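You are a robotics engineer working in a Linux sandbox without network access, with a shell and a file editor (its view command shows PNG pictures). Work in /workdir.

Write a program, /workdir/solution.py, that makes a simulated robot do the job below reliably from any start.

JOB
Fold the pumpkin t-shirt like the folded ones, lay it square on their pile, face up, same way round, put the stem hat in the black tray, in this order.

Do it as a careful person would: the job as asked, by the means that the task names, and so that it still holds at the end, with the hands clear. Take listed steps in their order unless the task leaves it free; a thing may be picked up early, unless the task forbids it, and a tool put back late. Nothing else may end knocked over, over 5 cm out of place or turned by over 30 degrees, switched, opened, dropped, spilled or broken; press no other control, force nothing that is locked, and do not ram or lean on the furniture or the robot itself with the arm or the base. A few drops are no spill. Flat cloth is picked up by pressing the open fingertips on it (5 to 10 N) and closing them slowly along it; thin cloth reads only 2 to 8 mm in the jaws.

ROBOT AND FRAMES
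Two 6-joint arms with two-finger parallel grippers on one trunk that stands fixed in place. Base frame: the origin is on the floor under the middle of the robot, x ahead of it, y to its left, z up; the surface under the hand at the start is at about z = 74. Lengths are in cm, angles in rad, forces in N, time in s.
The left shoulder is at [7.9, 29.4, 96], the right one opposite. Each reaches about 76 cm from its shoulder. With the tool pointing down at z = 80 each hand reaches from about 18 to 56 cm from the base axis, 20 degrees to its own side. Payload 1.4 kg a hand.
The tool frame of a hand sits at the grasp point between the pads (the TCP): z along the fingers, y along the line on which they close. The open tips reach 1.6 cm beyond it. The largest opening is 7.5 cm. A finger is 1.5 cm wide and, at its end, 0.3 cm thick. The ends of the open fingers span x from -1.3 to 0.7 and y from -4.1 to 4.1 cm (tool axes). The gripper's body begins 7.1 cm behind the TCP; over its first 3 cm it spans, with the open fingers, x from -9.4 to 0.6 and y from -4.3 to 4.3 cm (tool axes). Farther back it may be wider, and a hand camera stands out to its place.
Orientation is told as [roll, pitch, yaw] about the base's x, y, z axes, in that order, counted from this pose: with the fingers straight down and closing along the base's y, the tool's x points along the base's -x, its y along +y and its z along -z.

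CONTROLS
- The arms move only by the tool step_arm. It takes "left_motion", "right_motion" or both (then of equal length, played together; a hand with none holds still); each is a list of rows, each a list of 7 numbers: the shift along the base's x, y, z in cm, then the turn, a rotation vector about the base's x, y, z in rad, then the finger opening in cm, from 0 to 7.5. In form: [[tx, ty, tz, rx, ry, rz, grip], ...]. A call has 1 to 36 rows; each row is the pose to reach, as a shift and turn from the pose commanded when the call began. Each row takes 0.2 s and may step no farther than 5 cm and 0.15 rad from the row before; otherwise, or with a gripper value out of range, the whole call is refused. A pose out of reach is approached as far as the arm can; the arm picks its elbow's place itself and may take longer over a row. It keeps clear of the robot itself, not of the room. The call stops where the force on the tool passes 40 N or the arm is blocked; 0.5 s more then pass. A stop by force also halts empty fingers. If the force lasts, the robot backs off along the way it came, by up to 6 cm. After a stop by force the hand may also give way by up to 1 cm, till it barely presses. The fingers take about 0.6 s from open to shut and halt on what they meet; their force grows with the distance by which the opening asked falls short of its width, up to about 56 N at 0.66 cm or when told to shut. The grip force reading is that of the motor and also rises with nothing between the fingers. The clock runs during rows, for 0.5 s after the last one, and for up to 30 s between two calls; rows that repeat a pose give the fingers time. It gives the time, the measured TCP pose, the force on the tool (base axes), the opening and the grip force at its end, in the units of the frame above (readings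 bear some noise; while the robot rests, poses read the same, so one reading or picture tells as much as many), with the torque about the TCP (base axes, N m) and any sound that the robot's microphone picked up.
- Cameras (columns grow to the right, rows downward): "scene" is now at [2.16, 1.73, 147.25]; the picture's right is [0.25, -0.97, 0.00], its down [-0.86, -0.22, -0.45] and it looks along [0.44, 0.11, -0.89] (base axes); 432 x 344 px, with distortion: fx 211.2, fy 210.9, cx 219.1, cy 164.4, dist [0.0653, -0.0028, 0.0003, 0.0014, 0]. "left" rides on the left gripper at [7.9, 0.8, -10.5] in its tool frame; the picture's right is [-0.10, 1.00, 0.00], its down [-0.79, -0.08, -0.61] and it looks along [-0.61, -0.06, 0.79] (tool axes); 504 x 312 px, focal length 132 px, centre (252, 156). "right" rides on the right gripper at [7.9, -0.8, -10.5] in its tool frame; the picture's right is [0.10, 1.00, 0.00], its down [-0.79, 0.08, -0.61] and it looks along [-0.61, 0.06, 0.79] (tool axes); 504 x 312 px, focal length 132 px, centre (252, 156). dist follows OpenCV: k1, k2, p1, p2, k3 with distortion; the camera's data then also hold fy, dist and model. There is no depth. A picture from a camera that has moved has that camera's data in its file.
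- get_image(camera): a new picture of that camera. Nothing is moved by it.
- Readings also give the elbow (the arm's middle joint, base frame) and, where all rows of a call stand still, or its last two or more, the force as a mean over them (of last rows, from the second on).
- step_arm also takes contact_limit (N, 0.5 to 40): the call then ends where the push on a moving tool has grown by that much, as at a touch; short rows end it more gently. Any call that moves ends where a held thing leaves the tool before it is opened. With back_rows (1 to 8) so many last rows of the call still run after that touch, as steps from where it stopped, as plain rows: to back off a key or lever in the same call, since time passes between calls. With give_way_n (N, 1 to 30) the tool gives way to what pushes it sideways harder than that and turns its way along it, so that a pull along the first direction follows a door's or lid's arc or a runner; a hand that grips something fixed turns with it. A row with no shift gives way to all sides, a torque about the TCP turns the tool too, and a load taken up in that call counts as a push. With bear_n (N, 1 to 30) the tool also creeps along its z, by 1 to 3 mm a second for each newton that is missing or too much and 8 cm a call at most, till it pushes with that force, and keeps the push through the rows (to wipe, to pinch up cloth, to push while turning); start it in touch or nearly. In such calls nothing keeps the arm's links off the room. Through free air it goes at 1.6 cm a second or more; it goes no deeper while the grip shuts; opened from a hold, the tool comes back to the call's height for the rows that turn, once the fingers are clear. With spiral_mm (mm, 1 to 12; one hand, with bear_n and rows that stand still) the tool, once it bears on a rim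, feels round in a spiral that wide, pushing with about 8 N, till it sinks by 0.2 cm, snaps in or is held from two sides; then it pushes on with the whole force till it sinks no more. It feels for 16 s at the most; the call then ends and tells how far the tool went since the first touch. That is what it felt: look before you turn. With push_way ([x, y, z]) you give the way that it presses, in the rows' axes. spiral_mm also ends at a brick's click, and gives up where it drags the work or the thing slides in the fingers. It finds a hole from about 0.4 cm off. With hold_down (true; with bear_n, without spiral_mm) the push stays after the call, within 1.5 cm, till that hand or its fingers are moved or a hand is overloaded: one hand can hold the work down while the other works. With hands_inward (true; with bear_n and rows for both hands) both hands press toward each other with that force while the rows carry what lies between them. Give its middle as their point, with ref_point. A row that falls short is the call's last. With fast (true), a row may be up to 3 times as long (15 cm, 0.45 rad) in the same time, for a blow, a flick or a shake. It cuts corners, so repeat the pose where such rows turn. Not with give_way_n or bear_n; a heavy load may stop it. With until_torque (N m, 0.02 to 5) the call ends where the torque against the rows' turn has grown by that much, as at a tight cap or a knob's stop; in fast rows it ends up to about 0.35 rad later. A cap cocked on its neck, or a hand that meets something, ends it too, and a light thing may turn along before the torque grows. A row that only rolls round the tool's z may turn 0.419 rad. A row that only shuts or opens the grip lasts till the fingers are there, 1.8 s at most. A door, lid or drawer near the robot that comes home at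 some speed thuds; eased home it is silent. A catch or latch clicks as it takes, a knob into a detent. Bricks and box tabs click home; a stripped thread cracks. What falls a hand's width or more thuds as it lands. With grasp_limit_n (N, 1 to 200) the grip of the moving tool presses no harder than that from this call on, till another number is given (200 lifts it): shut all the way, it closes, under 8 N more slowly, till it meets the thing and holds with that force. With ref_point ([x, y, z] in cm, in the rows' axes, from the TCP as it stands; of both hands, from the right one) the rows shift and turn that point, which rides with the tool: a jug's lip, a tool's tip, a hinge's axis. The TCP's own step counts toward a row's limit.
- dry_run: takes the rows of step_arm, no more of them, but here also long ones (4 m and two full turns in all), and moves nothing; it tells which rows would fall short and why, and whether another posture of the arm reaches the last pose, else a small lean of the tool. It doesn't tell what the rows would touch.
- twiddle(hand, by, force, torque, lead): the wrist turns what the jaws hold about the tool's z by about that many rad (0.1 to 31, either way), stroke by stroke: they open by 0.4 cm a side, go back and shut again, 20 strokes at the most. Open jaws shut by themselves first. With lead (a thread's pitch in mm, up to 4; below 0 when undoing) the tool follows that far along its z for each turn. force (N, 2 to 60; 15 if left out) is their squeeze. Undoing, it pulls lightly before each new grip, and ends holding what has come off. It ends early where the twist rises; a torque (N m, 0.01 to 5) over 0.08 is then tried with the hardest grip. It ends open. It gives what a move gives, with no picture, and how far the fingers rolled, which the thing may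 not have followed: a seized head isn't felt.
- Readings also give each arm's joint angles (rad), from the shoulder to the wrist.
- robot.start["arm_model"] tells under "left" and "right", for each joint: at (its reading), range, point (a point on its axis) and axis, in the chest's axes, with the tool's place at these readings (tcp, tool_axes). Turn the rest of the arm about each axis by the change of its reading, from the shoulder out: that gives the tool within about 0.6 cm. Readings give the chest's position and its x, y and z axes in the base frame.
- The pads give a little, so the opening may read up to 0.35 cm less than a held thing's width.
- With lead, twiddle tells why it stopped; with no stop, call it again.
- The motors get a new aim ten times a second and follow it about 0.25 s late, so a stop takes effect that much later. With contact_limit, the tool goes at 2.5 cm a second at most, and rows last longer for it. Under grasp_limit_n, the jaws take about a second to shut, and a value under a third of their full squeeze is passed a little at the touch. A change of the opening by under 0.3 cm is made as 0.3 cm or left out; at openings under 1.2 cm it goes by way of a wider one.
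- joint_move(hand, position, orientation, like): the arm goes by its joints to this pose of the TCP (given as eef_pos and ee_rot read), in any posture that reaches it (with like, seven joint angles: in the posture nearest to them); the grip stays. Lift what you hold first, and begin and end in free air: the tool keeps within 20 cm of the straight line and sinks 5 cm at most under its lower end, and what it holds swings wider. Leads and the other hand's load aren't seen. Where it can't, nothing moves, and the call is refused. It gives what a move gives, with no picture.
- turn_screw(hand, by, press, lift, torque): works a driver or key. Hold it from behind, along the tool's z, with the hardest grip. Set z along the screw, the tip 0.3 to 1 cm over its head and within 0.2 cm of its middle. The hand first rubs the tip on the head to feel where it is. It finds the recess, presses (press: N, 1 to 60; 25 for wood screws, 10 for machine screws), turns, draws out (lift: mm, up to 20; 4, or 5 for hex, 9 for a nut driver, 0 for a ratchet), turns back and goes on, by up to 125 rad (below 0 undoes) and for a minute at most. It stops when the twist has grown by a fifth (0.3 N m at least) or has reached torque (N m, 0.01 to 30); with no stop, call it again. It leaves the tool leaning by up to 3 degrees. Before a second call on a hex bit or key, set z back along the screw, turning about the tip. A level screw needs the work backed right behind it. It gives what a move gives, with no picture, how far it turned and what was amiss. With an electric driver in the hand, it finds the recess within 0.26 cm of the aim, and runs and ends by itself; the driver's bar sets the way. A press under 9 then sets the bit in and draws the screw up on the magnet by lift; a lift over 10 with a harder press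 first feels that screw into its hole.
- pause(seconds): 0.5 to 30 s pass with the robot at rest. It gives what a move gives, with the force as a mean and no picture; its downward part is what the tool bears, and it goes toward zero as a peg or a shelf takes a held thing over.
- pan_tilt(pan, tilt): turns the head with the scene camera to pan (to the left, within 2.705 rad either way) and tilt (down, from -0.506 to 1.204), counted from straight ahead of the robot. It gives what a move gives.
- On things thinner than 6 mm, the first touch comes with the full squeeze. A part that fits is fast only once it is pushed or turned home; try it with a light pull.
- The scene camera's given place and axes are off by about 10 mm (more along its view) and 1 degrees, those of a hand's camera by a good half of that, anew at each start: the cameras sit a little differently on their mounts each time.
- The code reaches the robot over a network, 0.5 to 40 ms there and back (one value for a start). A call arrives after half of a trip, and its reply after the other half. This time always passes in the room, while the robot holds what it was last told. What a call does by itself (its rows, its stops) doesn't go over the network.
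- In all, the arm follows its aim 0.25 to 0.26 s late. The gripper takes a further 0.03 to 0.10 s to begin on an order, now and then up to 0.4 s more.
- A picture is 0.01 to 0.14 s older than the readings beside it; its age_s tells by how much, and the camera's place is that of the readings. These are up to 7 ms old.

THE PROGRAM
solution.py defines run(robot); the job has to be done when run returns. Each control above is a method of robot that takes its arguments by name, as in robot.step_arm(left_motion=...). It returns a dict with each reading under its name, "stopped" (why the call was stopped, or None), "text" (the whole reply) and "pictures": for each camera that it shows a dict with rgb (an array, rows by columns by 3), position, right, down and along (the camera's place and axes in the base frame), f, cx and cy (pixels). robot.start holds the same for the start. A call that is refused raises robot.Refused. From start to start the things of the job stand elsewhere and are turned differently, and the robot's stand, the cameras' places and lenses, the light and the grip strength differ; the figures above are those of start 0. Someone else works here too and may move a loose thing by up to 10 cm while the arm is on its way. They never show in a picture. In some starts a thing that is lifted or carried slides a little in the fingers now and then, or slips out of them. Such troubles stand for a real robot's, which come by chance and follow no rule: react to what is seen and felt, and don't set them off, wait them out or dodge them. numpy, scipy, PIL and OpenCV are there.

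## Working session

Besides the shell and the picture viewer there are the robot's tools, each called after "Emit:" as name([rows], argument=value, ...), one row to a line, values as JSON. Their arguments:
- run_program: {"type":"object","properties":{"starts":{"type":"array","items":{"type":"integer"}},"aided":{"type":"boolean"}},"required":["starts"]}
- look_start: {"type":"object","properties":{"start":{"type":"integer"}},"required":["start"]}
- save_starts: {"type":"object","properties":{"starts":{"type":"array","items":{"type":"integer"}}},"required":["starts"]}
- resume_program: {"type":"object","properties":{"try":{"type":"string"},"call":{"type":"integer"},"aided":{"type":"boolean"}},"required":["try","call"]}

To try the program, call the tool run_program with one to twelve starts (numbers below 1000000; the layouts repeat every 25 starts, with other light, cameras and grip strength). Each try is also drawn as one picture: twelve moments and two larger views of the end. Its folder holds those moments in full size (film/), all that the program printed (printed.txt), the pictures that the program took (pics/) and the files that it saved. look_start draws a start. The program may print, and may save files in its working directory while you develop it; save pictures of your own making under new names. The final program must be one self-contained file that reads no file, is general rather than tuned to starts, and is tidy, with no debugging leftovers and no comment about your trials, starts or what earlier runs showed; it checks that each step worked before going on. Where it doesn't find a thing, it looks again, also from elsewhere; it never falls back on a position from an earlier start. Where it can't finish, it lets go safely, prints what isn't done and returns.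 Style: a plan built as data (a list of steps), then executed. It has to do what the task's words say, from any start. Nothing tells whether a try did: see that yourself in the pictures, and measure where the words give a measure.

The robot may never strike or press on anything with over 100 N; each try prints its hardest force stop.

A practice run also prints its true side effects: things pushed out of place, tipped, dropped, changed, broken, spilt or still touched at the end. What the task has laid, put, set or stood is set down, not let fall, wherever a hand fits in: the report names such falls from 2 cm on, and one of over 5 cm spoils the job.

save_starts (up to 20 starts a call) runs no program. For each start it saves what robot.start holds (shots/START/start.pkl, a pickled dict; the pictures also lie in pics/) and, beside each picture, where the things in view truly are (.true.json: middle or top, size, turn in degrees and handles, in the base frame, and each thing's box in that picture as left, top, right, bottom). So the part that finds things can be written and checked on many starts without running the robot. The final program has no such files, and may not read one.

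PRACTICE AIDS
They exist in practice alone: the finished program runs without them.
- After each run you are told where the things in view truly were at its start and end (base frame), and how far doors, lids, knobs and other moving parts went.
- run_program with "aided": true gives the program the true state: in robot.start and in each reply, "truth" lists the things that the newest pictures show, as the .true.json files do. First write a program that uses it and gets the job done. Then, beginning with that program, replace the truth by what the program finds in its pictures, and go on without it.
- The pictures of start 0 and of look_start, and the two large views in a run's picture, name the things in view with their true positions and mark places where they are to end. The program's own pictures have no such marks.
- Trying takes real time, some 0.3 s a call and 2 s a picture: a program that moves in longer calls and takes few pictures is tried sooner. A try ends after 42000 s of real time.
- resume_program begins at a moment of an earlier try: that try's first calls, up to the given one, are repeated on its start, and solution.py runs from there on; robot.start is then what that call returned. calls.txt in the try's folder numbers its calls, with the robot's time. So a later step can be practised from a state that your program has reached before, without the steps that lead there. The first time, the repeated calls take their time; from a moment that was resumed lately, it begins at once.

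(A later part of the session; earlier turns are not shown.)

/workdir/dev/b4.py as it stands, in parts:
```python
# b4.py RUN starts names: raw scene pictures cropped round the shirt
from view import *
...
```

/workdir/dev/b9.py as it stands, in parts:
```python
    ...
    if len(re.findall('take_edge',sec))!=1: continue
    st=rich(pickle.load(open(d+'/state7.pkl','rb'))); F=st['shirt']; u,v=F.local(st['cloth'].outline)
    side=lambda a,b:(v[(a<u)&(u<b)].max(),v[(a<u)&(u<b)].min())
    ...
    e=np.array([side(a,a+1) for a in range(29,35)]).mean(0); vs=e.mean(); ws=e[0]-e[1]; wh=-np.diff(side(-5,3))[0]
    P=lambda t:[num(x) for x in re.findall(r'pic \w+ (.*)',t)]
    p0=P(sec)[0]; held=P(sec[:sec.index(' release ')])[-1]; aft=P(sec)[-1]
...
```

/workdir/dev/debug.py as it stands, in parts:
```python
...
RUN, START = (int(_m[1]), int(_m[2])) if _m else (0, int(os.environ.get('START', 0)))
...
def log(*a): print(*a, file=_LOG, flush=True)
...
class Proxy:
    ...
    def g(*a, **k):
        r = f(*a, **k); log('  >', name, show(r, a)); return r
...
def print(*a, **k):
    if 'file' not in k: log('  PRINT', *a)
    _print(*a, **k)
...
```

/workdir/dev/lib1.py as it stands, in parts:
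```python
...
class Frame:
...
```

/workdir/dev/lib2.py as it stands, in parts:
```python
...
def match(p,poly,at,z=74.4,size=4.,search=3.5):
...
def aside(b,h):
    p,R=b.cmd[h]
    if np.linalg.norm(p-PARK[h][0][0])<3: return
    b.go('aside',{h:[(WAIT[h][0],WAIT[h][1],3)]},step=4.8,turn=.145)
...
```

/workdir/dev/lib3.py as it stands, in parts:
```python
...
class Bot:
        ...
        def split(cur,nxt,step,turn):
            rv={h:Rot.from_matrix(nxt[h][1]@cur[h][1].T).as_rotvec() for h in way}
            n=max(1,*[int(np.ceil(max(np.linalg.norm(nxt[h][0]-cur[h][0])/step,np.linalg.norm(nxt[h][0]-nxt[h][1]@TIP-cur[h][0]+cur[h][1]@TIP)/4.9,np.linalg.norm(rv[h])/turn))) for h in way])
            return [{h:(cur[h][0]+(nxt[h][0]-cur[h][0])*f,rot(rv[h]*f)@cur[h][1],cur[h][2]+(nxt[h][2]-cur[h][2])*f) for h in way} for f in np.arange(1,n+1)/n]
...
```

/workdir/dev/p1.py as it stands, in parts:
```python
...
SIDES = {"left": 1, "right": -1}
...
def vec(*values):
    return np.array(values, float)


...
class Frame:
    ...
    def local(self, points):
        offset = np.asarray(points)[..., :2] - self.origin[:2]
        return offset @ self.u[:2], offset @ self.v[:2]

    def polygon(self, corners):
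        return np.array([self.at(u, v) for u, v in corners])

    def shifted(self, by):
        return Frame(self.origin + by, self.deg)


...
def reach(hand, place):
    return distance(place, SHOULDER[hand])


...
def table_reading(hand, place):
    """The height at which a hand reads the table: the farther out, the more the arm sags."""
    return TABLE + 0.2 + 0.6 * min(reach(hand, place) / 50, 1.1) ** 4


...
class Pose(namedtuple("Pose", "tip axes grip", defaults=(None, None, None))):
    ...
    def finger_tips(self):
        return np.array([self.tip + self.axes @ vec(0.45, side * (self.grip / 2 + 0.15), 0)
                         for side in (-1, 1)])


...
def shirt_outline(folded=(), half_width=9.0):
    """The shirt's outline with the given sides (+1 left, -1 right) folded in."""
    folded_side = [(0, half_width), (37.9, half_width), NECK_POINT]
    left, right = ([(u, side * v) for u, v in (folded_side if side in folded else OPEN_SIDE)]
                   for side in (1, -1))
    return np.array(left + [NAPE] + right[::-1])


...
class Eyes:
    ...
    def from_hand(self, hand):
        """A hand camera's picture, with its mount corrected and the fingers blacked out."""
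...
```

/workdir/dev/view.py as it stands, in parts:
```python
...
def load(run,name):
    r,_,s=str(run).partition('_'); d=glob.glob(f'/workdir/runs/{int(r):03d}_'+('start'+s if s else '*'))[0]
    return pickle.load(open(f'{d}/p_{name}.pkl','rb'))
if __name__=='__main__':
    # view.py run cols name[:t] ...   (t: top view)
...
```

```bash
cd /workdir/dev; sed -n '/== 7 /,/== 8 /p' /workdir/runs/037_start454/log.txt | cut -c1-230; ls /workdir/runs/037_start454/p_7*; ls /workdir/runs/031_start254/p_7* | wc -l;  ls /workdir/runs/030_start200/p_6* | wc -l
```

```text
== 7 fold the hem up to the collar (call 61) bias [ 0.1 -0.6]
62 pic 7s0 [[28.4, 7.7, 74.7], [28.4, 16.6, 74.7], [57.5, 3.9, 74.9], [59.0, 13.9, 76.0]] [66.3, 7.8, 74.2] 76.4
63 [84] come l[28. 17.4 82.8][11 -32 -100] F[0 0 0] o5.59/0 r[27.1 6. 82.7][-10 -32 91] F[-1 -1 0] o5.46/0 
64 pic 7l0 [[28.4, 7.7, 74.7], [28.4, 16.6, 74.7], [57.5, 3.9, 74.9], [59.0, 13.9, 76.0]] [66.3, 7.8, 74.2] 76.4
  > match [ 0.6 -0.2] q1.00 at [28.18 16.95]
65 pic 7r0 [[28.4, 7.7, 74.7], [28.4, 16.6, 74.7], [57.5, 3.9, 74.9], [59.0, 13.9, 76.0]] [66.3, 7.8, 74.2] 76.4
  > match [ 1.8 -3.5] q0.97 at [28.63  2.95]
66 [85] land_on_edges l[28.7 17.1 78.2][11 -32 -100] F[0 0 1] o5.59/0 r[29.5 6.3 78.5][-11 -32 92] F[0 0 1] o5.46/0 
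67 pic 7l1 [[28.4, 7.7, 74.7], [28.4, 16.6, 74.7], [57.5, 3.9, 74.9], [59.0, 13.9, 76.0]] [66.3, 7.8, 74.2] 76.4
  > match [0.4 0. ] q0.99 at [28.58 16.95]
68 pic 7r1 [[28.4, 7.7, 74.7], [28.4, 16.6, 74.7], [57.5, 3.9, 74.9], [59.0, 13.9, 76.0]] [66.3, 7.8, 74.2] 76.4
  > match [ 0.3 -3.1] q0.98 at [29.15  3.05]
69 [86] land_on_edges l[29.1 16.9 76. ][11 -32 -100] F[0 1 0] o3.77/0 r[30. 6.2 76.4][-11 -33 92] F[-1 0 2] o3.77/0 
70 [88] press l[29.2 16.9 74.3][11 -33 -100] F[-3 4 14] o3.8/0 r[30.1 6.2 73.9][-11 -33 92] F[0 0 1] o3.77/0 
71 [90] press r[30.1 6.2 73.6][-11 -33 92] F[-2 -3 7] o3.77/0 
72 pic 7l2 [[28.5, 7.7, 74.8], [28.5, 16.2, 74.7], [57.5, 3.9, 74.9], [59.0, 13.9, 76.0]] [66.3, 7.8, 74.2] 76.4
  > match [ 0.1 -0.3] q1.00 at [28.68 16.65]
73 pic 7r2 [[28.5, 7.7, 74.8], [28.5, 16.2, 74.7], [57.5, 3.9, 74.9], [59.0, 13.9, 76.0]] [66.3, 7.8, 74.2] 76.4
  > match [ 0.  -1.5] q0.99 at [29.37  4.64]
74 [91] land_on_edges r[29.8 4.5 75.9][-11 -32 92] F[1 2 0] o3.77/0 
75 [94] press r[29.9 4.6 73.7][-11 -33 92] F[0 -1 2] o3.77/0 
76 [96] press r[29.9 4.7 73.6][-11 -33 92] F[-2 -3 8] o3.77/0 
77 pic 7r3 [[28.4, 7.6, 74.7], [28.5, 16.2, 74.7], [57.5, 3.9, 74.9], [59.0, 13.9, 76.0]] [66.3, 7.8, 74.2] 76.4
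  > match [ 0.1 -0.3] q0.99 at [29.47  4.34]
78 [98] pinch_up l[31.6 16.1 74.1][13 -34 -101] F[-2 0 6] o0.31/53 r[32.2 5.6 73.5][-12 -35 93] F[-3 -2 5] o0.31/53 
79 [99] lift l[31.4 16.3 75.6][10 -33 -99] F[-1 0 -1] o0.31/53 r[31.9 5.1 74.5][-10 -32 92] F[0 0 -1] o0.31/53 
80 [100] missed_layers l[33. 16.1 77.3][10 -33 -99] F[-1 0 -1] o0.31/53 r[33.7 5.2 76.4][-10 -32 92] F[-1 0 -1] o0.31/53 
81 pic 7l3 [[32.3, 7.7, 77.1], [32.6, 15.3, 78.1], [56.7, 3.9, 74.9], [58.2, 13.9, 76.0]] [65.5, 7.8, 74.2] 79.3
82 pic 7r4 [[32.3, 7.7, 77.1], [32.6, 15.3, 78.1], [56.7, 3.9, 74.9], [58.2, 13.9, 76.0]] [65.5, 7.8, 74.2] 79.3
83 [101] missed_layers l[32.1 16.2 76.3][11 -33 -100] F[0 0 1] o0.31/53 r[32.9 5.8 75.9][-11 -33 92] F[1 0 2] o0.31/53 
  > missed_layers []
  > take_edge [13.55  5.79 -4.68]
84 [104] carry l[20.6 16.8 93.2][11 -34 -101] F[0 0 -1] o0.31/53 r[21.3 3.8 93. ][-12 -33 93] F[1 0 -1] o0.31/53 
85 pic 7s1 [[19.6, 6.6, 93.8], [20.1, 15.9, 94.1], [35.9, 3.7, 74.9], [37.5, 13.8, 75.9]] [44.7, 7.6, 74.2] 95.4
86 pic 7l4 [[19.6, 6.6, 93.8], [20.1, 15.9, 94.2], [35.9, 3.7, 74.9], [37.5, 13.8, 75.9]] [44.7, 7.6, 74.2] 95.4
87 pic 7r5 [[19.6, 6.6, 93.8], [20.1, 15.8, 94.2], [35.9, 3.7, 74.9], [37.5, 13.8, 75.9]] [44.7, 7.6, 74.2] 95.4
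88 [105] carry l[30.1 16.2 87.6][6 -34 -98] F[-3 -2 0] o0.31/52 r[30.7 3.4 88.2][-7 -34 90] F[-2 0 -1] o0.31/53 
89 pic 7s2 [[29.4, 6.1, 88.9], [29.7, 15.4, 88.3], [35.9, 3.7, 74.9], [37.5, 13.8, 75.9]] [44.7, 7.6, 74.2] 90.5
90 pic 7l5 [[29.4, 6.1, 88.9], [29.8, 15.4, 88.4], [35.9, 3.7, 74.9], [37.5, 13.8, 75.9]] [44.7, 7.6, 74.2] 90.5
  > match [-2.6 -1.8] q0.95 at [43.38 15.19]
91 pic 7r6 [[29.4, 6.1, 88.9], [29.8, 15.4, 88.4], [35.9, 3.7, 74.9], [37.5, 13.8, 75.9]] [44.7, 7.6, 74.2] 90.5
  > match [-4.  -4.9] q0.99 at [42.58 -2.99]
92 [107] carry l[34.2 14.2 79.7][1 -34 -95] F[0 -1 1] o0.31/54 r[34.3 1.6 80.1][-1 -34 87] F[0 1 0] o0.31/53 
93 pic 7s3 [[33.3, 4.2, 80.7], [34.0, 13.4, 80.3], [35.9, 3.7, 74.9], [37.3, 13.7, 76.0]] [44.7, 7.6, 74.2] 82.3
94 pic 7l6 [[33.3, 4.2, 80.7], [34.0, 13.4, 80.3], [35.9, 3.7, 74.9], [37.3, 13.7, 76.0]] [44.7, 7.6, 74.2] 82.3
  > match [0.4 0. ] q0.91 at [43.78 15.19]
95 pic 7r7 [[33.3, 4.2, 80.7], [34.0, 13.4, 80.3], [35.9, 3.7, 74.9], [37.3, 13.7, 76.0]] [44.7, 7.6, 74.2] 82.3
  > match [0.9 1.9] q0.95 at [43.48 -1.09]
  > centre -0.13
96 [108] carry l[37.9 13.6 76.9][1 -34 -95] F[-1 -1 1] o0.31/53 r[37.6 1. 76.8][-1 -34 87] F[-2 0 1] o0.31/54 
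97 pic 7s4 [[36.7, 3.5, 77.4], [37.6, 12.7, 77.5], [36.0, 3.7, 74.5], [37.9, 13.7, 74.8]] [44.7, 7.6, 74.2] 79.0
98 pic 7l7 [[36.7, 3.5, 77.4], [37.6, 12.7, 77.5], [36.0, 3.7, 74.5], [37.9, 13.7, 74.8]] [44.7, 7.6, 74.2] 79.0
99 [110] release l[39.7 16.1 81.1][-1 -33 -93] F[-1 0 -1] o2.52/0 r[39.4 -1.8 81.1][0 -33 86] F[1 1 0] o2.52/0 
100 pic 7l8 [[39.3, 2.8, 76.8], [42.0, 12.8, 76.5], [35.9, 3.7, 74.6], [37.8, 13.6, 75.2]] [44.7, 7.6, 74.2] 78.8
101 [111] let_fall l[37.8 22.5 84.6][0 -32 -94] F[1 0 0] o2.52/0 r[36.3 -7.5 84.4][-1 -33 86] F[2 1 -1] o2.52/0 
102 [112] rise l[37.2 22.5 85.5][-2 -32 -93] F[0 1 -2] o2.52/0 r[35.6 -7.9 85.5][1 -32 85] F[0 1 -1] o2.52/0 
103 [118] park l[23.9 50. 97.6][-1 -16 45] F[1 0 0] o4.03/0 r[23.9 -44.8 97.9][-3 -15 -29] F[0 0 0] o4.0/0 
104 pic 7s5 [[39.3, 2.8, 76.8], [42.0, 12.8, 76.5], [35.9, 3.7, 74.6], [37.8, 13.6, 75.2]] [44.7, 7.6, 74.2] 78.8
  > after: True shirt [27.06 11.8 ] -4.0 box [34.29  9.43] -7.0 [19.16 17.01  0.98]
== 8 turn the folded shirt round (call 104) bias [ 1.2 -1.1]
/workdir/runs/037_start454/p_7l0.pkl
/workdir/runs/037_start454/p_7l1.pkl
/workdir/runs/037_start454/p_7l2.pkl
/workdir/runs/037_start454/p_7l3.pkl
/workdir/runs/037_start454/p_7l4.pkl
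/workdir/runs/037_start454/p_7l5.pkl
/workdir/runs/037_start454/p_7l6.pkl
/workdir/runs/037_start454/p_7l7.pkl
/workdir/runs/037_start454/p_7l8.pkl
/workdir/runs/037_start454/p_7r0.pkl
/workdir/runs/037_start454/p_7r1.pkl
/workdir/runs/037_start454/p_7r2.pkl
/workdir/runs/037_start454/p_7r3.pkl
/workdir/runs/037_start454/p_7r4.pkl
/workdir/runs/037_start454/p_7r5.pkl
/workdir/runs/037_start454/p_7r6.pkl
/workdir/runs/037_start454/p_7r7.pkl
/workdir/runs/037_start454/p_7s0.pkl
/workdir/runs/037_start454/p_7s1.pkl
/workdir/runs/037_start454/p_7s2.pkl
/workdir/runs/037_start454/p_7s3.pkl
/workdir/runs/037_start454/p_7s4.pkl
/workdir/runs/037_start454/p_7s5.pkl
18
18
```

```bash
cd /workdir/dev; python3 b6.py 32 34 37; python3 b2.py 34 37 | cut -c1-200; cat b2.py
```

```text
kind 2 lay  o   off zread ztrue Tread Ttrue Utrue neck excess held lying
 406   6  0.18  -0.7   3.3   3.9  19.9  19.6   0.3  -0.8   2.7  -0.0   1.9
 335  10  0.20  -0.7   3.8   4.8  19.8  20.8   0.9  -1.0   0.7  -0.3   3.6
  12  12  0.18  -0.6   3.6   4.6  19.9  20.3   0.9  -1.9   1.6   0.8   3.8
  40  15  0.19  -0.6   3.5   4.3  19.7  20.1   1.9  -1.8   0.3  -1.1   4.0
 331   6  0.20  -0.6   4.7   5.0  19.9  19.6   0.6  -1.3   2.1   0.1   2.6
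  47  22  0.23  -0.6   3.8   4.6  19.7  20.5   0.6  -1.8   0.5   0.3   3.1
 401   1  0.18  -0.6   3.3   4.3  19.8  18.8   0.2  -2.1   2.8   0.4   2.4
 303   3  0.22  -0.6   4.2   4.8  19.6  20.1   1.5  -1.0   0.0  -1.9   0.6
  45  20  0.28  -0.5   2.9   5.3  19.9  21.1   0.2  -1.3   0.3  -0.6   3.5
 423  23  0.22  -0.5   4.4   5.2  20.0  21.0   1.2  -1.4   0.4  -0.1   3.5
  21  21  0.18  -0.5   3.3   4.0  19.9  19.8   1.3  -0.7   1.9  -0.4   1.6
 407   7  0.24  -0.5   3.2   3.7  19.9  19.7   0.7  -1.4   1.6  -0.1   2.2
  37  12  0.16  -0.5   3.2   4.4  19.9  20.0   1.3  -0.8   1.6  -0.6   2.0
 307   7  0.22  -0.5   2.9   3.5  19.9  20.2   0.8  -1.2   1.6   0.0   2.0
  42  17  0.23  -0.5   4.2   5.0  19.5  20.5   0.6  -1.7   0.8   0.5   3.2
  38  13  0.22  -0.5   3.8   4.7  19.9  20.8   0.6  -1.4   1.5   0.5   3.5
  41  16  0.22  -0.5   4.3   5.4  19.7  20.2   0.6  -1.4   0.4  -0.8   2.6
  46  21  0.16  -0.5   3.2   3.4  19.9  19.4   1.0  -0.7   3.0  -0.3   0.5
 333   8  0.25  -0.4   4.1   5.8  19.5  20.4   0.8  -1.7   0.5  -0.2   2.9
  48  23  0.21  -0.4   4.0   4.8  19.8  20.5   0.6  -1.3   1.1   0.1   3.0
  43  18  0.24  -0.4   4.1   4.9  19.9  21.3   0.6  -1.4   0.6   0.6   4.0
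 305   5  0.21  -0.4   3.9   4.5  20.0  20.4   0.4  -1.4   1.5   0.3   2.6
  17  17  0.24  -0.4   4.2   5.5  19.8  21.3   0.6  -1.3   0.3  -0.4   3.3
  39  14  0.25  -0.3   4.6   5.5  19.9  21.3   0.5  -1.5   0.2  -0.2   0.9
 429   4  0.29  -0.3   4.6   5.3  19.9  21.0   0.4  -1.6   1.8   1.6   4.6
 404   4  0.22  -0.3   4.5   6.3  20.0  21.8   0.2  -1.3   0.4   1.1   4.5
 454   4  0.23  -0.3   4.2   5.2  19.8  21.9   0.3  -1.2   1.5   1.4   4.4
  44  19  0.24  -0.3   2.6   2.9  19.5  19.4   1.1  -1.9   2.0   0.3   1.9
 419  19  0.22  -0.2   3.8   4.1  19.9  19.5   0.6  -1.3   2.5   0.1   2.5
  19  19  0.19  -0.0   4.9   4.9  19.6  18.6   0.6  -1.5   2.6  -0.2   3.6
mean       0.2  -0.5   3.8   4.7  19.8  20.3   0.7  -1.4   1.3   0.0   2.8
sd         0.0   0.1   0.6   0.7   0.1   0.8   0.4   0.4   0.9   0.7   1.1
kind 4 lay  o   off zread ztrue Tread Ttrue Utrue neck excess held lying
  40  15  0.21  -0.5   4.2   4.1  20.1  20.3   1.4  -1.4   0.6  -0.5   3.2
  48  23  0.21  -0.4   4.0   4.2  20.4  20.5   0.5  -2.0   1.1   0.8   3.8
 423  23  0.21  -0.4   4.0   4.2  20.1  20.7   0.1  -1.6   1.8   1.1   3.6
  43  18  0.19  -0.4   3.8   4.5  20.2  20.2   0.6  -1.6   1.7   0.9   2.5
 305   5  0.18  -0.4   4.3   4.6  20.3  20.5   0.9  -1.2   1.0  -0.1   3.0
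 401   1  0.30  -0.3   3.7   5.0  20.2  21.3   0.0  -1.9   0.2  -0.1   4.4
  37  12  0.20  -0.3   4.0   5.0  20.0  20.4   0.1  -1.4   0.3  -1.3   2.4
 407   7  0.27  -0.3   4.0   5.5  20.3  20.4   0.5  -1.5   0.6  -0.4   2.3
 307   7  0.25  -0.3   3.9   5.3  20.4  20.6   0.1  -1.6   0.7   0.2   2.7
  46  21  0.27  -0.1   4.0   5.3  20.3  20.8  -0.5  -1.7   1.6   1.8   4.9
  19  19  0.31  -0.1   5.0   5.4  20.4  20.1  -0.1  -1.3   1.7  -0.1   3.0
  21  21  0.25  -0.1   3.9   5.2  20.2  20.3  -1.0  -1.3   2.2   0.9   3.0
 419  19  0.26  -0.1   4.3   5.8  19.9  19.8  -0.9  -1.6   1.1  -0.2   2.3
  44  19  0.24  -0.0   3.9   5.3  20.5  20.4  -0.4  -1.5   1.0   0.1   1.9
 406   6  0.23   0.0   3.5   4.6  20.1  20.4  -0.1  -1.3   0.9   0.0   1.3
 331   6  0.23   0.1   4.2   5.2  20.0  20.4  -0.9  -1.3   1.8   0.5   2.5
mean       0.2  -0.2   4.0   4.9  20.2  20.4   0.0  -1.5   1.1   0.2   2.9
sd         0.0   0.2   0.3   0.5   0.2   0.3   0.7   0.2   0.6   0.7   0.9
kind 5 lay  o   off zread ztrue Tread Ttrue Utrue neck excess held lying
 429   4  0.21  -0.6   5.9   8.1  19.7  21.2  -0.2  -1.7  -0.1  -0.5   5.6
 333   8  0.20  -0.6   4.4   5.5  19.5  20.4  -0.4  -0.7   1.8  -0.8   3.5
 404   4  0.29  -0.6   5.3   8.7  19.7  21.5  -1.3  -1.9  -0.7   0.2   6.1
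 454   4  0.26  -0.6   5.3   8.8  19.8  21.2  -1.2  -2.2  -0.9   0.2   6.0
  42  17  0.23  -0.6   3.8   5.3  19.6  20.6  -0.5  -1.0   0.9  -0.4   3.1
  41  16  0.22  -0.5   4.3   5.3  19.7  21.3  -0.4  -0.6   1.9   0.4   3.4
  17  17  0.24  -0.5   4.4   6.0  19.9  20.9   0.0  -1.2   0.7  -0.3   3.6
  38  13  0.41  -0.5   4.4   6.3  19.8  20.7  -0.9  -0.9  -0.2  -1.6   2.7
 335  10  0.22  -0.5   4.0   5.7  19.6  20.8   0.0  -1.0   0.8  -0.0   3.6
  47  22  0.27  -0.5   4.4   5.8  19.8  20.7  -1.6  -0.7  -0.4  -2.0   1.9
  45  20  0.28  -0.4   4.8   5.4  19.9  20.6  -0.3  -1.0   0.8  -0.6   2.1
  39  14  0.23  -0.4   5.0   5.8  19.4  21.2   0.3  -0.9  -0.9  -1.0   2.5
  12  12  0.18  -0.3   3.9   4.0  19.6  21.1   0.2  -0.4   0.2  -1.9   0.7
 303   3  0.24  -0.3   5.3   6.0  19.6  20.5  -0.5  -1.4   1.2   0.4   3.9
mean       0.2  -0.5   4.7   6.2  19.7  20.9  -0.5  -1.1   0.4  -0.6   3.5
sd         0.1   0.1   0.6   1.3   0.1   0.3   0.5   0.5   0.9   0.8   1.5
 37 y 15 | l o0.16 ex  1.6>-0.1 tip 31.9,-2.2 > 33.1,-0.6 > 31.5, 2.0 neck -0.8 top2.3 | l o0.20 ex  0.3> 0.3 tip 31.5,-1.3 > 31.5,-1.3 > 31.4, 2.4 neck -1.4 top2.6 | sh  9.8  9.3 hem 17.5
 38 y 14 | l o0.22 ex  1.5> 0.4 tip 31.4,-0.8 > 31.9, 0.5 > 30.3, 3.5 neck -1.4 top2.4 | r o0.41 ex -0.2>-0.2 tip 30.8,-1.6 > 30.8,-1.6 > 30.6, 2.7 neck -0.9 top2.9 | sh  8.7  9.5 hem 17.5
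 39 y 16 | l o0.25 ex  0.2> 0.2 tip 31.0,-0.2 > 31.0,-0.2 > 30.4, 0.9 neck -1.5 top4.1 | r o0.23 ex -0.9>-0.9 tip 31.7,-1.0 > 31.7,-1.0 > 30.4, 2.5 neck -0.9 top4.2 | sh  7.7  8.8 hem 16.9
 40 y 24 | l o0.19 ex  0.3> 0.3 tip 32.2,-1.1 > 32.2,-1.1 > 30.1, 4.0 neck -1.8 top2.5 | l o0.21 ex  0.6> 0.1 tip 32.4,-1.4 > 32.7,-0.5 > 30.9, 3.2 neck -1.4 top2.7 | sh  8.6  8.5 hem 18.2
 41 y 16 | l o0.22 ex  0.4> 0.4 tip 31.2,-1.5 > 31.7,-0.8 > 30.8, 2.6 neck -1.4 top2.3 | r o0.22 ex  1.9>-0.4 tip 31.5,-1.3 > 32.6, 0.4 > 31.2, 3.4 neck -0.6 top2.3 | sh  9.6  8.8 hem 17.1
 42 y 15 | l o0.23 ex  0.8> 0.2 tip 31.2,-0.8 > 32.0, 0.5 > 31.1, 3.2 neck -1.7 top2.1 | r o0.23 ex  0.9>-0.4 tip 31.3,-1.7 > 32.3,-0.4 > 30.8, 3.1 neck -1.0 top2.4 | sh  9.5  8.8 hem 17.2
 43 y 26 | l o0.24 ex  0.6> 0.3 tip 31.2,-0.4 > 31.9, 0.6 > 30.4, 4.0 neck -1.4 top2.3 | l o0.19 ex  1.7>-0.4 tip 31.6,-1.4 > 32.8, 0.9 > 31.1, 2.5 neck -1.6 top2.3 | sh  8.6  9.7 hem 17.9
 44 y 25 | l o0.24 ex  2.0> 0.3 tip 31.6,-1.7 > 32.8, 0.3 > 31.4, 1.9 neck -1.9 top2.4 | l o0.24 ex  1.0>-0.3 tip 31.3,-1.4 > 32.0, 0.1 > 31.0, 1.9 neck -1.5 top2.6 | sh  9.7  9.6 hem 17.3
 45 y  9 | l o0.28 ex  0.3> 0.3 tip 30.8,-0.6 > 30.8,-0.6 > 30.4, 3.5 neck -1.3 top2.0 | r o0.28 ex  0.8>-0.0 tip 31.2,-1.5 > 31.8,-0.6 > 30.6, 2.1 neck -1.0 top3.0 | sh  8.8  9.6 hem 18.1
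 46 y 20 | l o0.16 ex  3.0>-0.0 tip 31.7,-2.9 > 33.6,-0.3 > 32.4, 0.5 neck -0.7 top2.5 | l o0.27 ex  1.6> 0.0 tip 31.1,-0.6 > 32.4, 1.8 > 31.5, 4.9 neck -1.7 top3.0 | sh 10.9  5.3 hem 17.1
 47 y 15 | l o0.23 ex  0.5> 0.4 tip 31.3,-0.7 > 32.0, 0.3 > 30.4, 3.1 neck -1.8 top2.4 | r o0.27 ex -0.4>-0.4 tip 30.7,-2.0 > 30.7,-2.0 > 30.6, 1.9 neck -0.7 top3.2 | sh  8.8  9.7 hem 17.1
 48 y 19 | l o0.21 ex  1.1> 0.4 tip 31.3,-1.2 > 32.1, 0.1 > 30.9, 3.0 neck -1.3 top2.2 | l o0.21 ex  1.1>-0.0 tip 31.7,-0.7 > 32.6, 0.8 > 30.7, 3.8 neck -2.0 top2.4 | sh  9.6  8.7 hem 18.4
 12 y 15 | l o0.18 ex  1.6>-0.4 tip 31.6,-0.8 > 32.9, 0.8 > 31.1, 3.8 neck -1.9 top2.6 | r o0.18 ex  0.2> 0.2 tip 32.3,-1.9 > 32.3,-1.9 > 31.1, 0.7 neck -0.4 top3.4 | sh  8.8  9.7 hem 17.7
 17 y 15 | l o0.24 ex  0.3> 0.3 tip 31.2,-0.4 > 31.2,-0.4 > 30.7, 3.3 neck -1.3 top2.2 | r o0.24 ex  0.7>-0.3 tip 31.4,-1.2 > 32.1,-0.3 > 30.7, 3.6 neck -1.2 top2.3 | sh  9.4  8.7 hem 17.7
 19 y 25 | l o0.19 ex  2.6>-0.6 tip 31.4,-2.9 > 33.2,-0.2 > 31.5, 3.6 neck -1.5 top3.4 | l o0.31 ex  1.7> 0.3 tip 31.7,-1.9 > 32.8,-0.1 > 30.3, 3.0 neck -1.3 top2.6 | sh  8.8  8.8 hem 17.8
 21 y 20 | l o0.18 ex  1.9>-0.1 tip 32.1,-2.5 > 33.5,-0.4 > 31.9, 1.6 neck -0.7 top2.3 | l o0.25 ex  2.2>-0.2 tip 30.4,-1.6 > 31.7, 0.9 > 30.9, 3.0 neck -1.3 top2.4 | sh 10.5  9.3 hem 17.6
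401 y 25 | l o0.18 ex  2.8> 0.2 tip 30.8,-2.2 > 32.8, 0.4 > 31.5, 2.4 neck -2.1 top2.6 | l o0.30 ex  0.2> 0.2 tip 31.6,-0.1 > 31.6,-0.1 > 31.0, 4.4 neck -1.9 top2.8 | sh  9.9  5.3 hem 17.7
404 y 10 | l o0.22 ex  0.4> 0.4 tip 30.8, 0.0 > 31.4, 1.1 > 30.3, 4.5 neck -1.3 top2.1 | r o0.29 ex -0.7>-0.7 tip 30.0, 0.2 > 30.0, 0.2 > 30.3, 6.1 neck -1.9 top3.5 | sh  8.6  5.2 hem 17.0
406 y 19 | l o0.18 ex  2.7> 0.2 tip 31.1,-2.6 > 32.8,-0.0 > 31.4, 1.9 neck -0.8 top2.6 | l o0.23 ex  0.9>-0.2 tip 31.1,-1.4 > 31.8, 0.0 > 31.1, 1.3 neck -1.3 top3.1 | sh  9.8  9.7 hem 17.7
407 y 24 | l o0.24 ex  1.6> 0.1 tip 31.2,-1.9 > 32.3,-0.1 > 31.3, 2.2 neck -1.4 top2.4 | l o0.27 ex  0.6> 0.0 tip 31.5,-1.3 > 31.7,-0.4 > 30.8, 2.3 neck -1.5 top2.5 | sh  9.7  9.5 hem 18.0
419 y 25 | l o0.22 ex  2.5> 0.3 tip 31.3,-2.2 > 32.8, 0.1 > 31.2, 2.5 neck -1.3 top2.6 | l o0.26 ex  1.1>-0.1 tip 30.9,-1.8 > 31.7,-0.2 > 31.0, 2.3 neck -1.6 top2.6 | sh  9.8  9.5 hem 18.1
423 y 19 | l o0.22 ex  0.4> 0.3 tip 31.9,-0.7 > 32.1,-0.1 > 30.4, 3.5 neck -1.4 top2.4 | l o0.21 ex  1.8>-0.2 tip 31.4,-1.1 > 32.4, 1.1 > 30.7, 3.6 neck -1.6 top2.4 | sh  8.7  8.8 hem 18.0
429 y 10 | l o0.29 ex  1.8> 0.2 tip 31.1,-0.4 > 32.5, 1.6 > 30.5, 4.6 neck -1.6 top2.9 | r o0.21 ex -0.1>-0.1 tip 31.2,-0.5 > 31.2,-0.5 > 30.4, 5.6 neck -1.7 top2.4 | sh  8.4  7.8 hem 17.7
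454 y 10 | l o0.23 ex  1.5> 0.3 tip 31.0, 0.1 > 31.8, 1.4 > 29.8, 4.4 neck -1.2 top2.4 | r o0.26 ex -0.9>-0.9 tip 30.0, 0.2 > 30.0, 0.2 > 31.2, 6.0 neck -2.2 top2.4 | sh  8.5  7.7 hem 16.6
# b2.py RUN..: per side fold: pinch reading, hem excess, correction, neck shift; strip's half widths from the picture about the true nape
from view import *
import re, p1 as Q
num=lambda t:np.array([float(x) for x in re.findall(r'-?\d+\.?\d*',t)])
for run in sys.argv[1:]:
  for d in sorted(glob.glob(f'/workdir/runs/{int(run):03d}_start*')):
    s=d.split('start')[-1]; txt=open(d+'/log.txt').read(); out=f'{s:>3}'
    a=num(re.findall(r'pic 0s0 (.*)',txt)[0]); out+=f' y{a[13]:3.0f}'
    for st in (2,4):
        sec=txt[txt.index(f'== {st} '):txt.index(f'== {st+1} ')]; sd=1 if st==2 else -1
        if ' swing ' not in sec: continue
        P=[num(x) for x in re.findall(r'pic \d+\w\d+ (.*)',sec)]; a=P[0]; Pa=[num(x) for x in re.findall(r'pic \d+\w\d+ (.*)',sec[sec.index(' swing '):])]
        u=num(re.findall(r'pic 0s0 (.*)',txt)[0]); u=u[12:14]-(u[0:2]+u[3:5])/2; u/=np.linalg.norm(u); v=-sd*np.array([-u[1],u[0]]); k=6 if st==2 else 9
        m=re.findall(r'pinch_up ([lr])\[(.*?)\]\[(.*?)\] F\[(.*?)\] o([\d.]+)',sec)[-1]; hw=[float(x)-(24.05 if st==2 else 18) for x in re.findall(r'hem_width ([\d.]+)',sec)]
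        g=lambda p:'%4.1f,%4.1f'%((p[k:k+2]-p[12:14])@u+38.5,(p[k:k+2]-p[12:14])@v)
        out+=f" | {m[0]} o{float(m[4]):.2f} ex {hw[0]:4.1f}>{hw[-1]:4.1f} tip {g(Pa[0])} > {g(Pa[-3])} > {g(Pa[-1])} neck {(Pa[-1][12:14]-a[12:14])@v:4.1f} top{Pa[-1][15]-74:.1f}"
    p,r,_=load(f'{run}_{s}','7s0'); T=[t for t in r['truth'] if t['name']=='pumpkin t-shirt'][0]; C=np.array(T['corners'])[:,:2]; C=C[np.argsort(C[:,0])]; n=np.array(T['neck'])[:2]
    u=C[2:].mean(0)-C[:2].mean(0); u/=np.linalg.norm(u); v=np.array([-u[1],u[0]]); h=sorted((C[2:]-n)@v)
    out+=f" | sh {h[1]:4.1f} {-h[0]:4.1f} hem {abs((C[0]-C[1])@v):4.1f}"
    print(out)
```

```bash
cd /workdir/dev; cat > b10.py <<'EOF'
# b10.py RUN..: right hand's swing: reach, lean, heights
from view import *
import re, p1 as Q
num=lambda t:np.array([float(x) for x in re.findall(r'-?\d+\.?\d*',t)]); A=[]
for run in sys.argv[1:]:
  for d in sorted(glob.glob(f'/workdir/runs/{int(run):03d}_start*')):
    s=d.split('start')[-1]; txt=open(d+'/log.txt').read()
    sec=txt[txt.index('== 4 '):txt.index('== 5 ')]
    m=re.findall(r'swing ([lr])\[(.*?)\]\[(.*?)\]',sec)
    if not m or m[0][0]!='r': continue
    pos,rot=num(m[0][1]),num(m[0][2]); Pa=[num(x) for x in re.findall(r'pic \d+\w\d+ (.*)',sec[sec.index(' swing '):])]
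    h,p0,r0,_,o=re.findall(r'pinch_up ([lr])\[(.*?)\]\[(.*?)\] F\[(.*?)\] o([\d.]+)',sec[:sec.index(' swing ')])[-1]; p0=num(p0)
    li=num(re.findall(r'lift r\[(.*?)\]',sec)[0])
    A.append([int(run),int(s),int(s)%25,Q.reach('right',p0),Q.reach('right',pos),*num(r0),*rot,p0[2]-74,li[2]-74,pos[2]-74,Pa[0][11]-74,Pa[0][11]-pos[2]])
np.set_printoptions(linewidth=200,suppress=True,precision=1); A=np.array(A); print(A[np.argsort(A[:,4])])
EOF
python3 b10.py 31 32 34 37; grep -h "overreach\|room_before" /workdir/runs/037_start454/log.txt; sed -n '/== 4 /,/== 5 /p' /workdir/runs/037_start454/log.txt | cut -c1-200
```

```text
[[ 31.  254.    4.   47.4  56.8   0.   -3.    2.   16.  -18.    0.    0.1   1.2   6.6   8.8   2.2]
 [ 37.  404.    4.   47.8  58.3   3.   -2.    1.   18.  -20.   -2.    0.1   1.4   6.4   8.7   2.3]
 [ 37.  454.    4.   47.5  58.3   3.   -1.    0.   18.  -20.   -3.    0.1   1.4   6.4   8.8   2.4]
 [ 32.  304.    4.   48.4  58.6   3.   -1.    0.   19.  -20.   -3.    0.1   1.1   6.7   9.    2.3]
 [ 37.  429.    4.   48.8  59.1   3.   -1.    1.   19.  -21.   -3.    0.1   0.7   7.    8.1   1.1]
 [ 34.   45.   20.   48.7  59.9   3.   -3.    0.   21.  -22.   -4.    0.3   2.3   5.9   5.4  -0.5]
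 [ 31.  253.    3.   51.4  60.    0.  -13.    3.   20.  -24.   -1.    0.5   2.4   6.6   5.3  -1.3]
 [ 31.  260.   10.   48.9  60.2   0.   -6.   -1.   23.  -20.   -5.    0.3   2.5   5.    5.4   0.4]
 [ 32.  303.    3.   51.5  60.6   3.  -15.    3.   20.  -26.   -1.    0.6   2.5   6.4   6.   -0.4]
 [ 31.  283.    8.   51.1  61.3   0.  -11.    4.   24.  -24.   -1.    0.3   2.4   5.9   5.7  -0.2]
 [ 31.  285.   10.   50.2  61.5   1.   -9.    1.   25.  -23.   -4.    0.3   2.4   5.6   5.5  -0.1]
 [ 31.  258.    8.   51.8  61.8   1.  -14.    5.   24.  -25.    0.    0.3   2.9   5.2   5.1  -0.1]
 [ 32.  310.   10.   50.   61.9   4.   -7.   -1.   25.  -23.   -5.    0.3   2.7   5.4   6.1   0.7]
 [ 31.  252.    2.   50.7  62.    0.   -7.    4.   25.  -23.   -1.    0.3   1.1   7.1   5.8  -1.3]
 [ 32.  335.   10.   49.8  62.    4.   -7.   -1.   26.  -23.   -6.    0.3   2.5   5.1   5.7   0.6]
 [ 32.  308.    8.   51.7  62.2   3.  -14.    4.   24.  -26.    0.    0.3   2.6   5.9   6.1   0.2]
 [ 34.   38.   13.   50.4  62.3   3.   -7.    1.   26.  -24.   -4.    0.3   2.7   5.5   6.3   0.8]
 [ 34.   41.   16.   51.   62.5   4.  -12.    4.   26.  -26.   -1.    0.3   3.    5.4   5.3  -0.1]
 [ 34.   42.   17.   51.   62.6   3.  -10.    2.   27.  -26.   -4.    0.3   3.    4.9   5.3   0.4]
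 [ 37.   17.   17.   50.8  62.7   4.  -10.    1.   26.  -25.   -4.    0.3   2.6   5.5   6.    0.5]
 [ 32.  333.    8.   52.1  62.9   4.  -14.    3.   26.  -27.   -2.    0.3   2.5   5.5   5.5   0. ]
 [ 34.   47.   22.   51.5  63.5   4.  -10.    1.   28.  -26.   -5.    0.4   2.8   5.5   5.8   0.3]
 [ 34.   39.   14.   52.4  64.1   4.  -11.    1.   31.  -28.   -6.    0.5   2.3   6.1   5.8  -0.3]
 [ 37.   12.   12.   53.3  65.3   4.  -14.    2.   32.  -29.   -5.    0.7   3.5   5.    4.   -1. ]]
  > room_before_hem 0.0
  > overreach [ 5.68 -3.86]
  > overreach [ 5.67 -3.86]
== 4 fold the right side in (call 32) bias [ 0.1 -0.6]
33 pic 4s0 [[20.1, -5.2, 74.2], [19.6, 16.9, 74.7], [49.2, 6.5, 75.7], [50.8, -12.3, 74.2]] [57.9, 11.0, 74.2] 76.4
  > overreach [ 5.67 -3.86]
34 [40] come r[48. -11.2 82.7][3 1 1] F[0 0 -1] o5.51/0 
35 pic 4r0 [[20.1, -5.2, 74.2], [19.6, 16.9, 74.7], [49.2, 6.5, 75.7], [50.8, -12.3, 74.2]] [57.9, 11.0, 74.2] 76.4
  > match [-2.1 -2.3] q0.97 at [ 46.05 -13.82]
36 [41] land_on_edges r[45.5 -13.2 76.7][3 2 1] F[0 1 -1] o5.51/0 
37 pic 4r1 [[20.1, -5.2, 74.2], [19.6, 16.9, 74.7], [49.2, 6.5, 75.7], [50.8, -12.3, 74.2]] [57.9, 11.0, 74.2] 76.4
  > match [2.3 0.5] q0.97 at [ 48.35 -13.32]
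38 [42] land_on_edges r[49.5 -12.4 77.9][4 -1 0] F[-1 0 0] o3.69/0 
39 [44] press r[49.3 -12.6 75.2][3 0 0] F[0 0 1] o3.69/0 
40 [46] press r[49.4 -12.6 74.2][3 0 0] F[0 0 5] o3.69/0 
41 pic 4r2 [[20.1, -5.2, 74.2], [19.6, 16.9, 74.7], [49.2, 6.5, 75.7], [50.7, -12.3, 74.2]] [57.9, 11.0, 74.2] 76.4
  > match [0.9 0.1] q0.97 at [ 49.25 -13.22]
42 [49] pinch_up r[49.6 -11.2 74.1][3 -1 0] F[-2 -2 5] o0.26/45 
43 [50] lift r[49.1 -11.3 75.4][3 1 0] F[0 0 -1] o0.26/45 
44 [53] swing r[49.7 8.6 80.4][18 -20 -3] F[0 0 1] o0.26/45 
45 pic 4s1 [[20.5, 7.7, 74.7], [20.1, 16.6, 74.7], [49.2, 4.8, 75.4], [49.5, 8.9, 82.8]] [58.0, 8.8, 74.2] 82.8
  > hem_width 17.12
46 pic 4r3 [[20.5, 7.7, 74.7], [20.1, 16.6, 74.7], [49.2, 4.9, 75.4], [49.5, 8.9, 82.8]] [58.0, 8.8, 74.2] 82.8
47 [55] release r[48.4 11. 84.6][20 -21 -3] F[0 0 0] o2.47/0 
48 pic 4r4 [[20.5, 7.7, 74.7], [20.1, 16.6, 74.7], [49.3, 4.7, 74.9], [50.7, 14.8, 76.0]] [58.0, 8.8, 74.2] 76.4
49 [56] rise r[47.9 10.6 84.8][18 -20 -3] F[-2 -1 -1] o2.47/0 
50 [60] park r[24. -44.8 98. ][-3 -16 -29] F[-1 0 1] o3.98/0 
51 pic 4s2 [[20.5, 7.7, 74.7], [20.1, 16.6, 74.7], [49.3, 4.7, 74.9], [50.7, 14.8, 76.0]] [58.0, 8.8, 74.2] 76.4
  > after: True shirt [18.25 11.9 ] -2.4 out [24.16  8.63] [12.88 -8.61]
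== 5 pull the hem clear of the robot (call 51) bias [ 0.1 -0.6]
```

```bash
cd /workdir/dev; cat > b11.py <<'EOF'
# b11.py RUN..: cross fold: each hand's sighting against the hem's true sideways offset
from view import *
import re, p1 as Q
from scipy.spatial.transform import Rotation
from multiprocessing import Pool
num=lambda t:np.array(re.findall(r'-?\d+\.?\d*',t),float)
def rich(v):
    if isinstance(v,tuple) and v and isinstance(v[0],str) and v[0]=='@':
        if v[1]=='Pose': return Q.Pose(**v[2])
        o=object.__new__(getattr(Q,v[1])); vars(o).update(rich(v[2])); return o
    return {k:rich(x) for k,x in v.items()} if isinstance(v,dict) else v
class Rb:
    def __init__(s,p): s.p=p
    def get_image(s,camera): return {'pictures':{camera:dict(s.p)}}
def hand_pic(d,name,hand,st):
    p,r,last=pickle.load(open(f'{d}/p_{name}.pkl','rb'))
    a=object.__new__(Q.Arms); a.reply=last; e=Q.Eyes(Rb(p),a); e.mount=st['mount']; e.gains=st['gains']
    return e.from_hand(hand),a.pose(hand)
def one(d):
    run=int(d.split('/')[-1][:3]); s=int(d.split('start')[-1]); txt=open(d+'/log.txt').read()
    if '== 7 ' not in txt: return
    sec=txt.split('== 7 ')[1].split('\n== ')[0]
    if len(re.findall('take_edge',sec))!=1: return
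    st=rich(pickle.load(open(d+'/state7.pkl','rb'))); F=st['shirt']; u,v=F.local(st['cloth'].outline); V=F.v[:2]
    side=lambda a,b:(v[(a<u)&(u<b)].max(),v[(a<u)&(u<b)].min())
    vh=np.mean(side(-5,3)); e=np.array([side(a,a+1) for a in range(30,36)]).mean(0); vs=e.mean()
    pre,post=sec.split('take_edge'); aside=dict(zip('lr',num(post.split('\n')[0])[1:])); p0=num(re.findall(r'pic \w+ (.*)',sec)[0])
    M=re.findall(r'pic (7[lr]\d+) (.*)\n  > match .* at \[(.*?)\]',post)
    if len(M)!=4: return
    R=dict(run=run,s=s,y=p0[13],ws=e[0]-e[1],mount=[np.any(st['mount'][h]) for h in Q.SIDES])
    mid=lambda p:(p[0:2]+p[3:5])/2; low=lambda p:p[12:14]/2+(p[6:8]+p[9:11])/4
    true=lambda g:(mid(g)-mid(p0)-(low(g)-low(p0)))@V-(vs-vh)
    aft=num(re.findall(r'pic \w+ (.*)',sec)[-1]); held=num(re.findall(r'pic \w+ (.*)',sec[:sec.index(' release ')])[-1])
    R['held']=true(held); R['after']=(mid(aft)-mid(held))@V+true(held)
    meas=np.stack([u,v],1)[::3]
    for i,(name,tr,at) in enumerate(M):
        h=name[1]; hand={'l':'left','r':'right'}[h]; sd=Q.SIDES[hand]; k=f'{h}{i//2}'; g=num(tr); at=Q.vec(*num(at),74)
        pic,pose=hand_pic(d,name,hand,st); R['t'+k]=true(g); R['tip'+k]=pose.tip
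        pn,=re.findall(r'pic (7%s\d+) .*\n  > match'%h,pre)[-1:]; _,pp=hand_pic(d,pn,hand,st)
        off=pp.finger_tips()[:,2].min()-Q.table_reading(hand,pp.tip); R['off'+h]=off
        R['z'+k]=g[5 if h=='l' else 2]-pose.tip[2]
        fr=Q.Frame(at-38.5*F.u-sd*7.5*F.v,F.deg); floor=Q.table_reading(hand,at)
        ev=lambda f:f.local(pose.tip)[1]-aside[h]
        R['A'+k]=ev(fr); R['uA'+k]=fr.local(pose.tip)[0]
        for tag,out,dz,cor,size in (('B',meas,0,(38.5,7.5),4),('C',meas,off,(38.5,7.5),4),('D',meas,0,(36,8),5),('E',meas,1,(38.5,7.5),4),('F',meas,0,(38,5),7),('G',Q.shirt_outline((1,-1)),0,(38,5),7)):
            sh,q=Q.match(pic,fr.polygon(out),fr.at(cor[0],sd*cor[1]),(floor+dz,floor+dz+0.6),size,3); R[tag+k]=ev(fr.shifted(sh)); R['u'+tag+k]=fr.shifted(sh).local(pose.tip)[0]
        R['tu'+k]=(mid(g)-g[12:14])@F.u[:2]+38.5
    return R
if __name__=='__main__':
    ds=[d for run in sys.argv[1:] for d in sorted(glob.glob(f'/workdir/runs/{int(run):03d}_start*'))]
    pickle.dump([r for r in Pool(4).map(one,ds) if r],open('/tmp/b11.pkl','wb'))
EOF
nproc; time python3 b11.py 31 32 34 37
cat > b12.py <<'EOF'
import pickle,numpy as np
np.set_printoptions(linewidth=200,suppress=True,precision=2)
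R=pickle.load(open('/tmp/b11.pkl','rb')); G=lambda k:np.array([r[k] for r in R]); print(len(R))
for tag in 'ABCDEFG':
    for i in '01':
        l,r,t=G(tag+'l'+i),G(tag+'r'+i),G('tl'+i); f=lambda e:'%5.2f±%.2f'%(e.mean(),e.std())
        X=np.c_[l-t,r-t]; C=np.cov(X.T); w=np.linalg.solve(C,np.ones(2)); w/=w.sum()
        print(tag,i,'L',f(l-t),'R',f(r-t),'mean',f((l+r)/2-t),'best',w,f(X@w),'| u L',f(G('u'+tag+'l'+i)-G('tul'+i)),'R',f(G('u'+tag+'r'+i)-G('tur'+i)))
EOF
python3 b12.py
```

```text
2
48
A 0 L  0.14±0.85 R -0.86±1.31 mean -0.36±0.89 best [0.79 0.21] -0.07±0.81 | u L  1.07±1.04 R  1.22±1.12
A 1 L -0.03±0.83 R -0.72±0.88 mean -0.37±0.65 best [0.53 0.47] -0.35±0.65 | u L  1.23±0.47 R  0.96±0.68
B 0 L  0.15±0.80 R -1.09±1.41 mean -0.47±0.91 best [0.84 0.16] -0.04±0.77 | u L  0.70±1.07 R  0.68±1.13
B 1 L  0.04±0.62 R -0.76±1.07 mean -0.36±0.70 best [0.85 0.15] -0.08±0.60 | u L  0.88±0.64 R  0.68±0.89
C 0 L  0.26±0.73 R -1.16±1.11 mean -0.45±0.80 best [0.86 0.14]  0.05±0.72 | u L  0.56±1.00 R  0.56±0.86
C 1 L  0.20±0.58 R -0.89±0.71 mean -0.35±0.57 best [0.72 0.28] -0.11±0.55 | u L  0.72±0.61 R  0.45±0.60
D 0 L  0.18±0.73 R -1.06±1.38 mean -0.44±0.86 best [0.86 0.14] -0.00±0.70 | u L  0.71±1.06 R  0.71±1.12
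D 1 L -0.01±0.62 R -0.72±1.01 mean -0.36±0.68 best [0.83 0.17] -0.13±0.59 | u L  0.93±0.64 R  0.75±0.89
E 0 L -0.50±0.85 R -0.37±1.38 mean -0.44±0.91 best [0.8 0.2] -0.48±0.80 | u L  1.61±1.04 R  1.59±1.11
E 1 L -0.94±0.63 R  0.63±1.11 mean -0.15±0.70 best [0.82 0.18] -0.66±0.60 | u L  1.79±0.72 R  1.77±0.96
F 0 L  0.11±0.82 R -1.05±1.38 mean -0.47±0.88 best [0.8 0.2] -0.12±0.77 | u L  0.86±1.04 R  0.77±1.16
F 1 L -0.05±0.63 R -0.70±1.01 mean -0.37±0.67 best [0.81 0.19] -0.17±0.60 | u L  1.17±0.63 R  0.81±0.89
G 0 L  0.17±0.86 R -0.81±1.39 mean -0.32±0.93 best [0.82 0.18] -0.01±0.82 | u L  1.09±1.04 R  1.11±1.10
G 1 L -0.09±0.86 R -0.57±0.84 mean -0.33±0.65 best [0.48 0.52] -0.34±0.65 | u L  1.41±0.55 R  1.15±0.84
real	0m2.623s
user	0m4.723s
sys	0m0.179s
```

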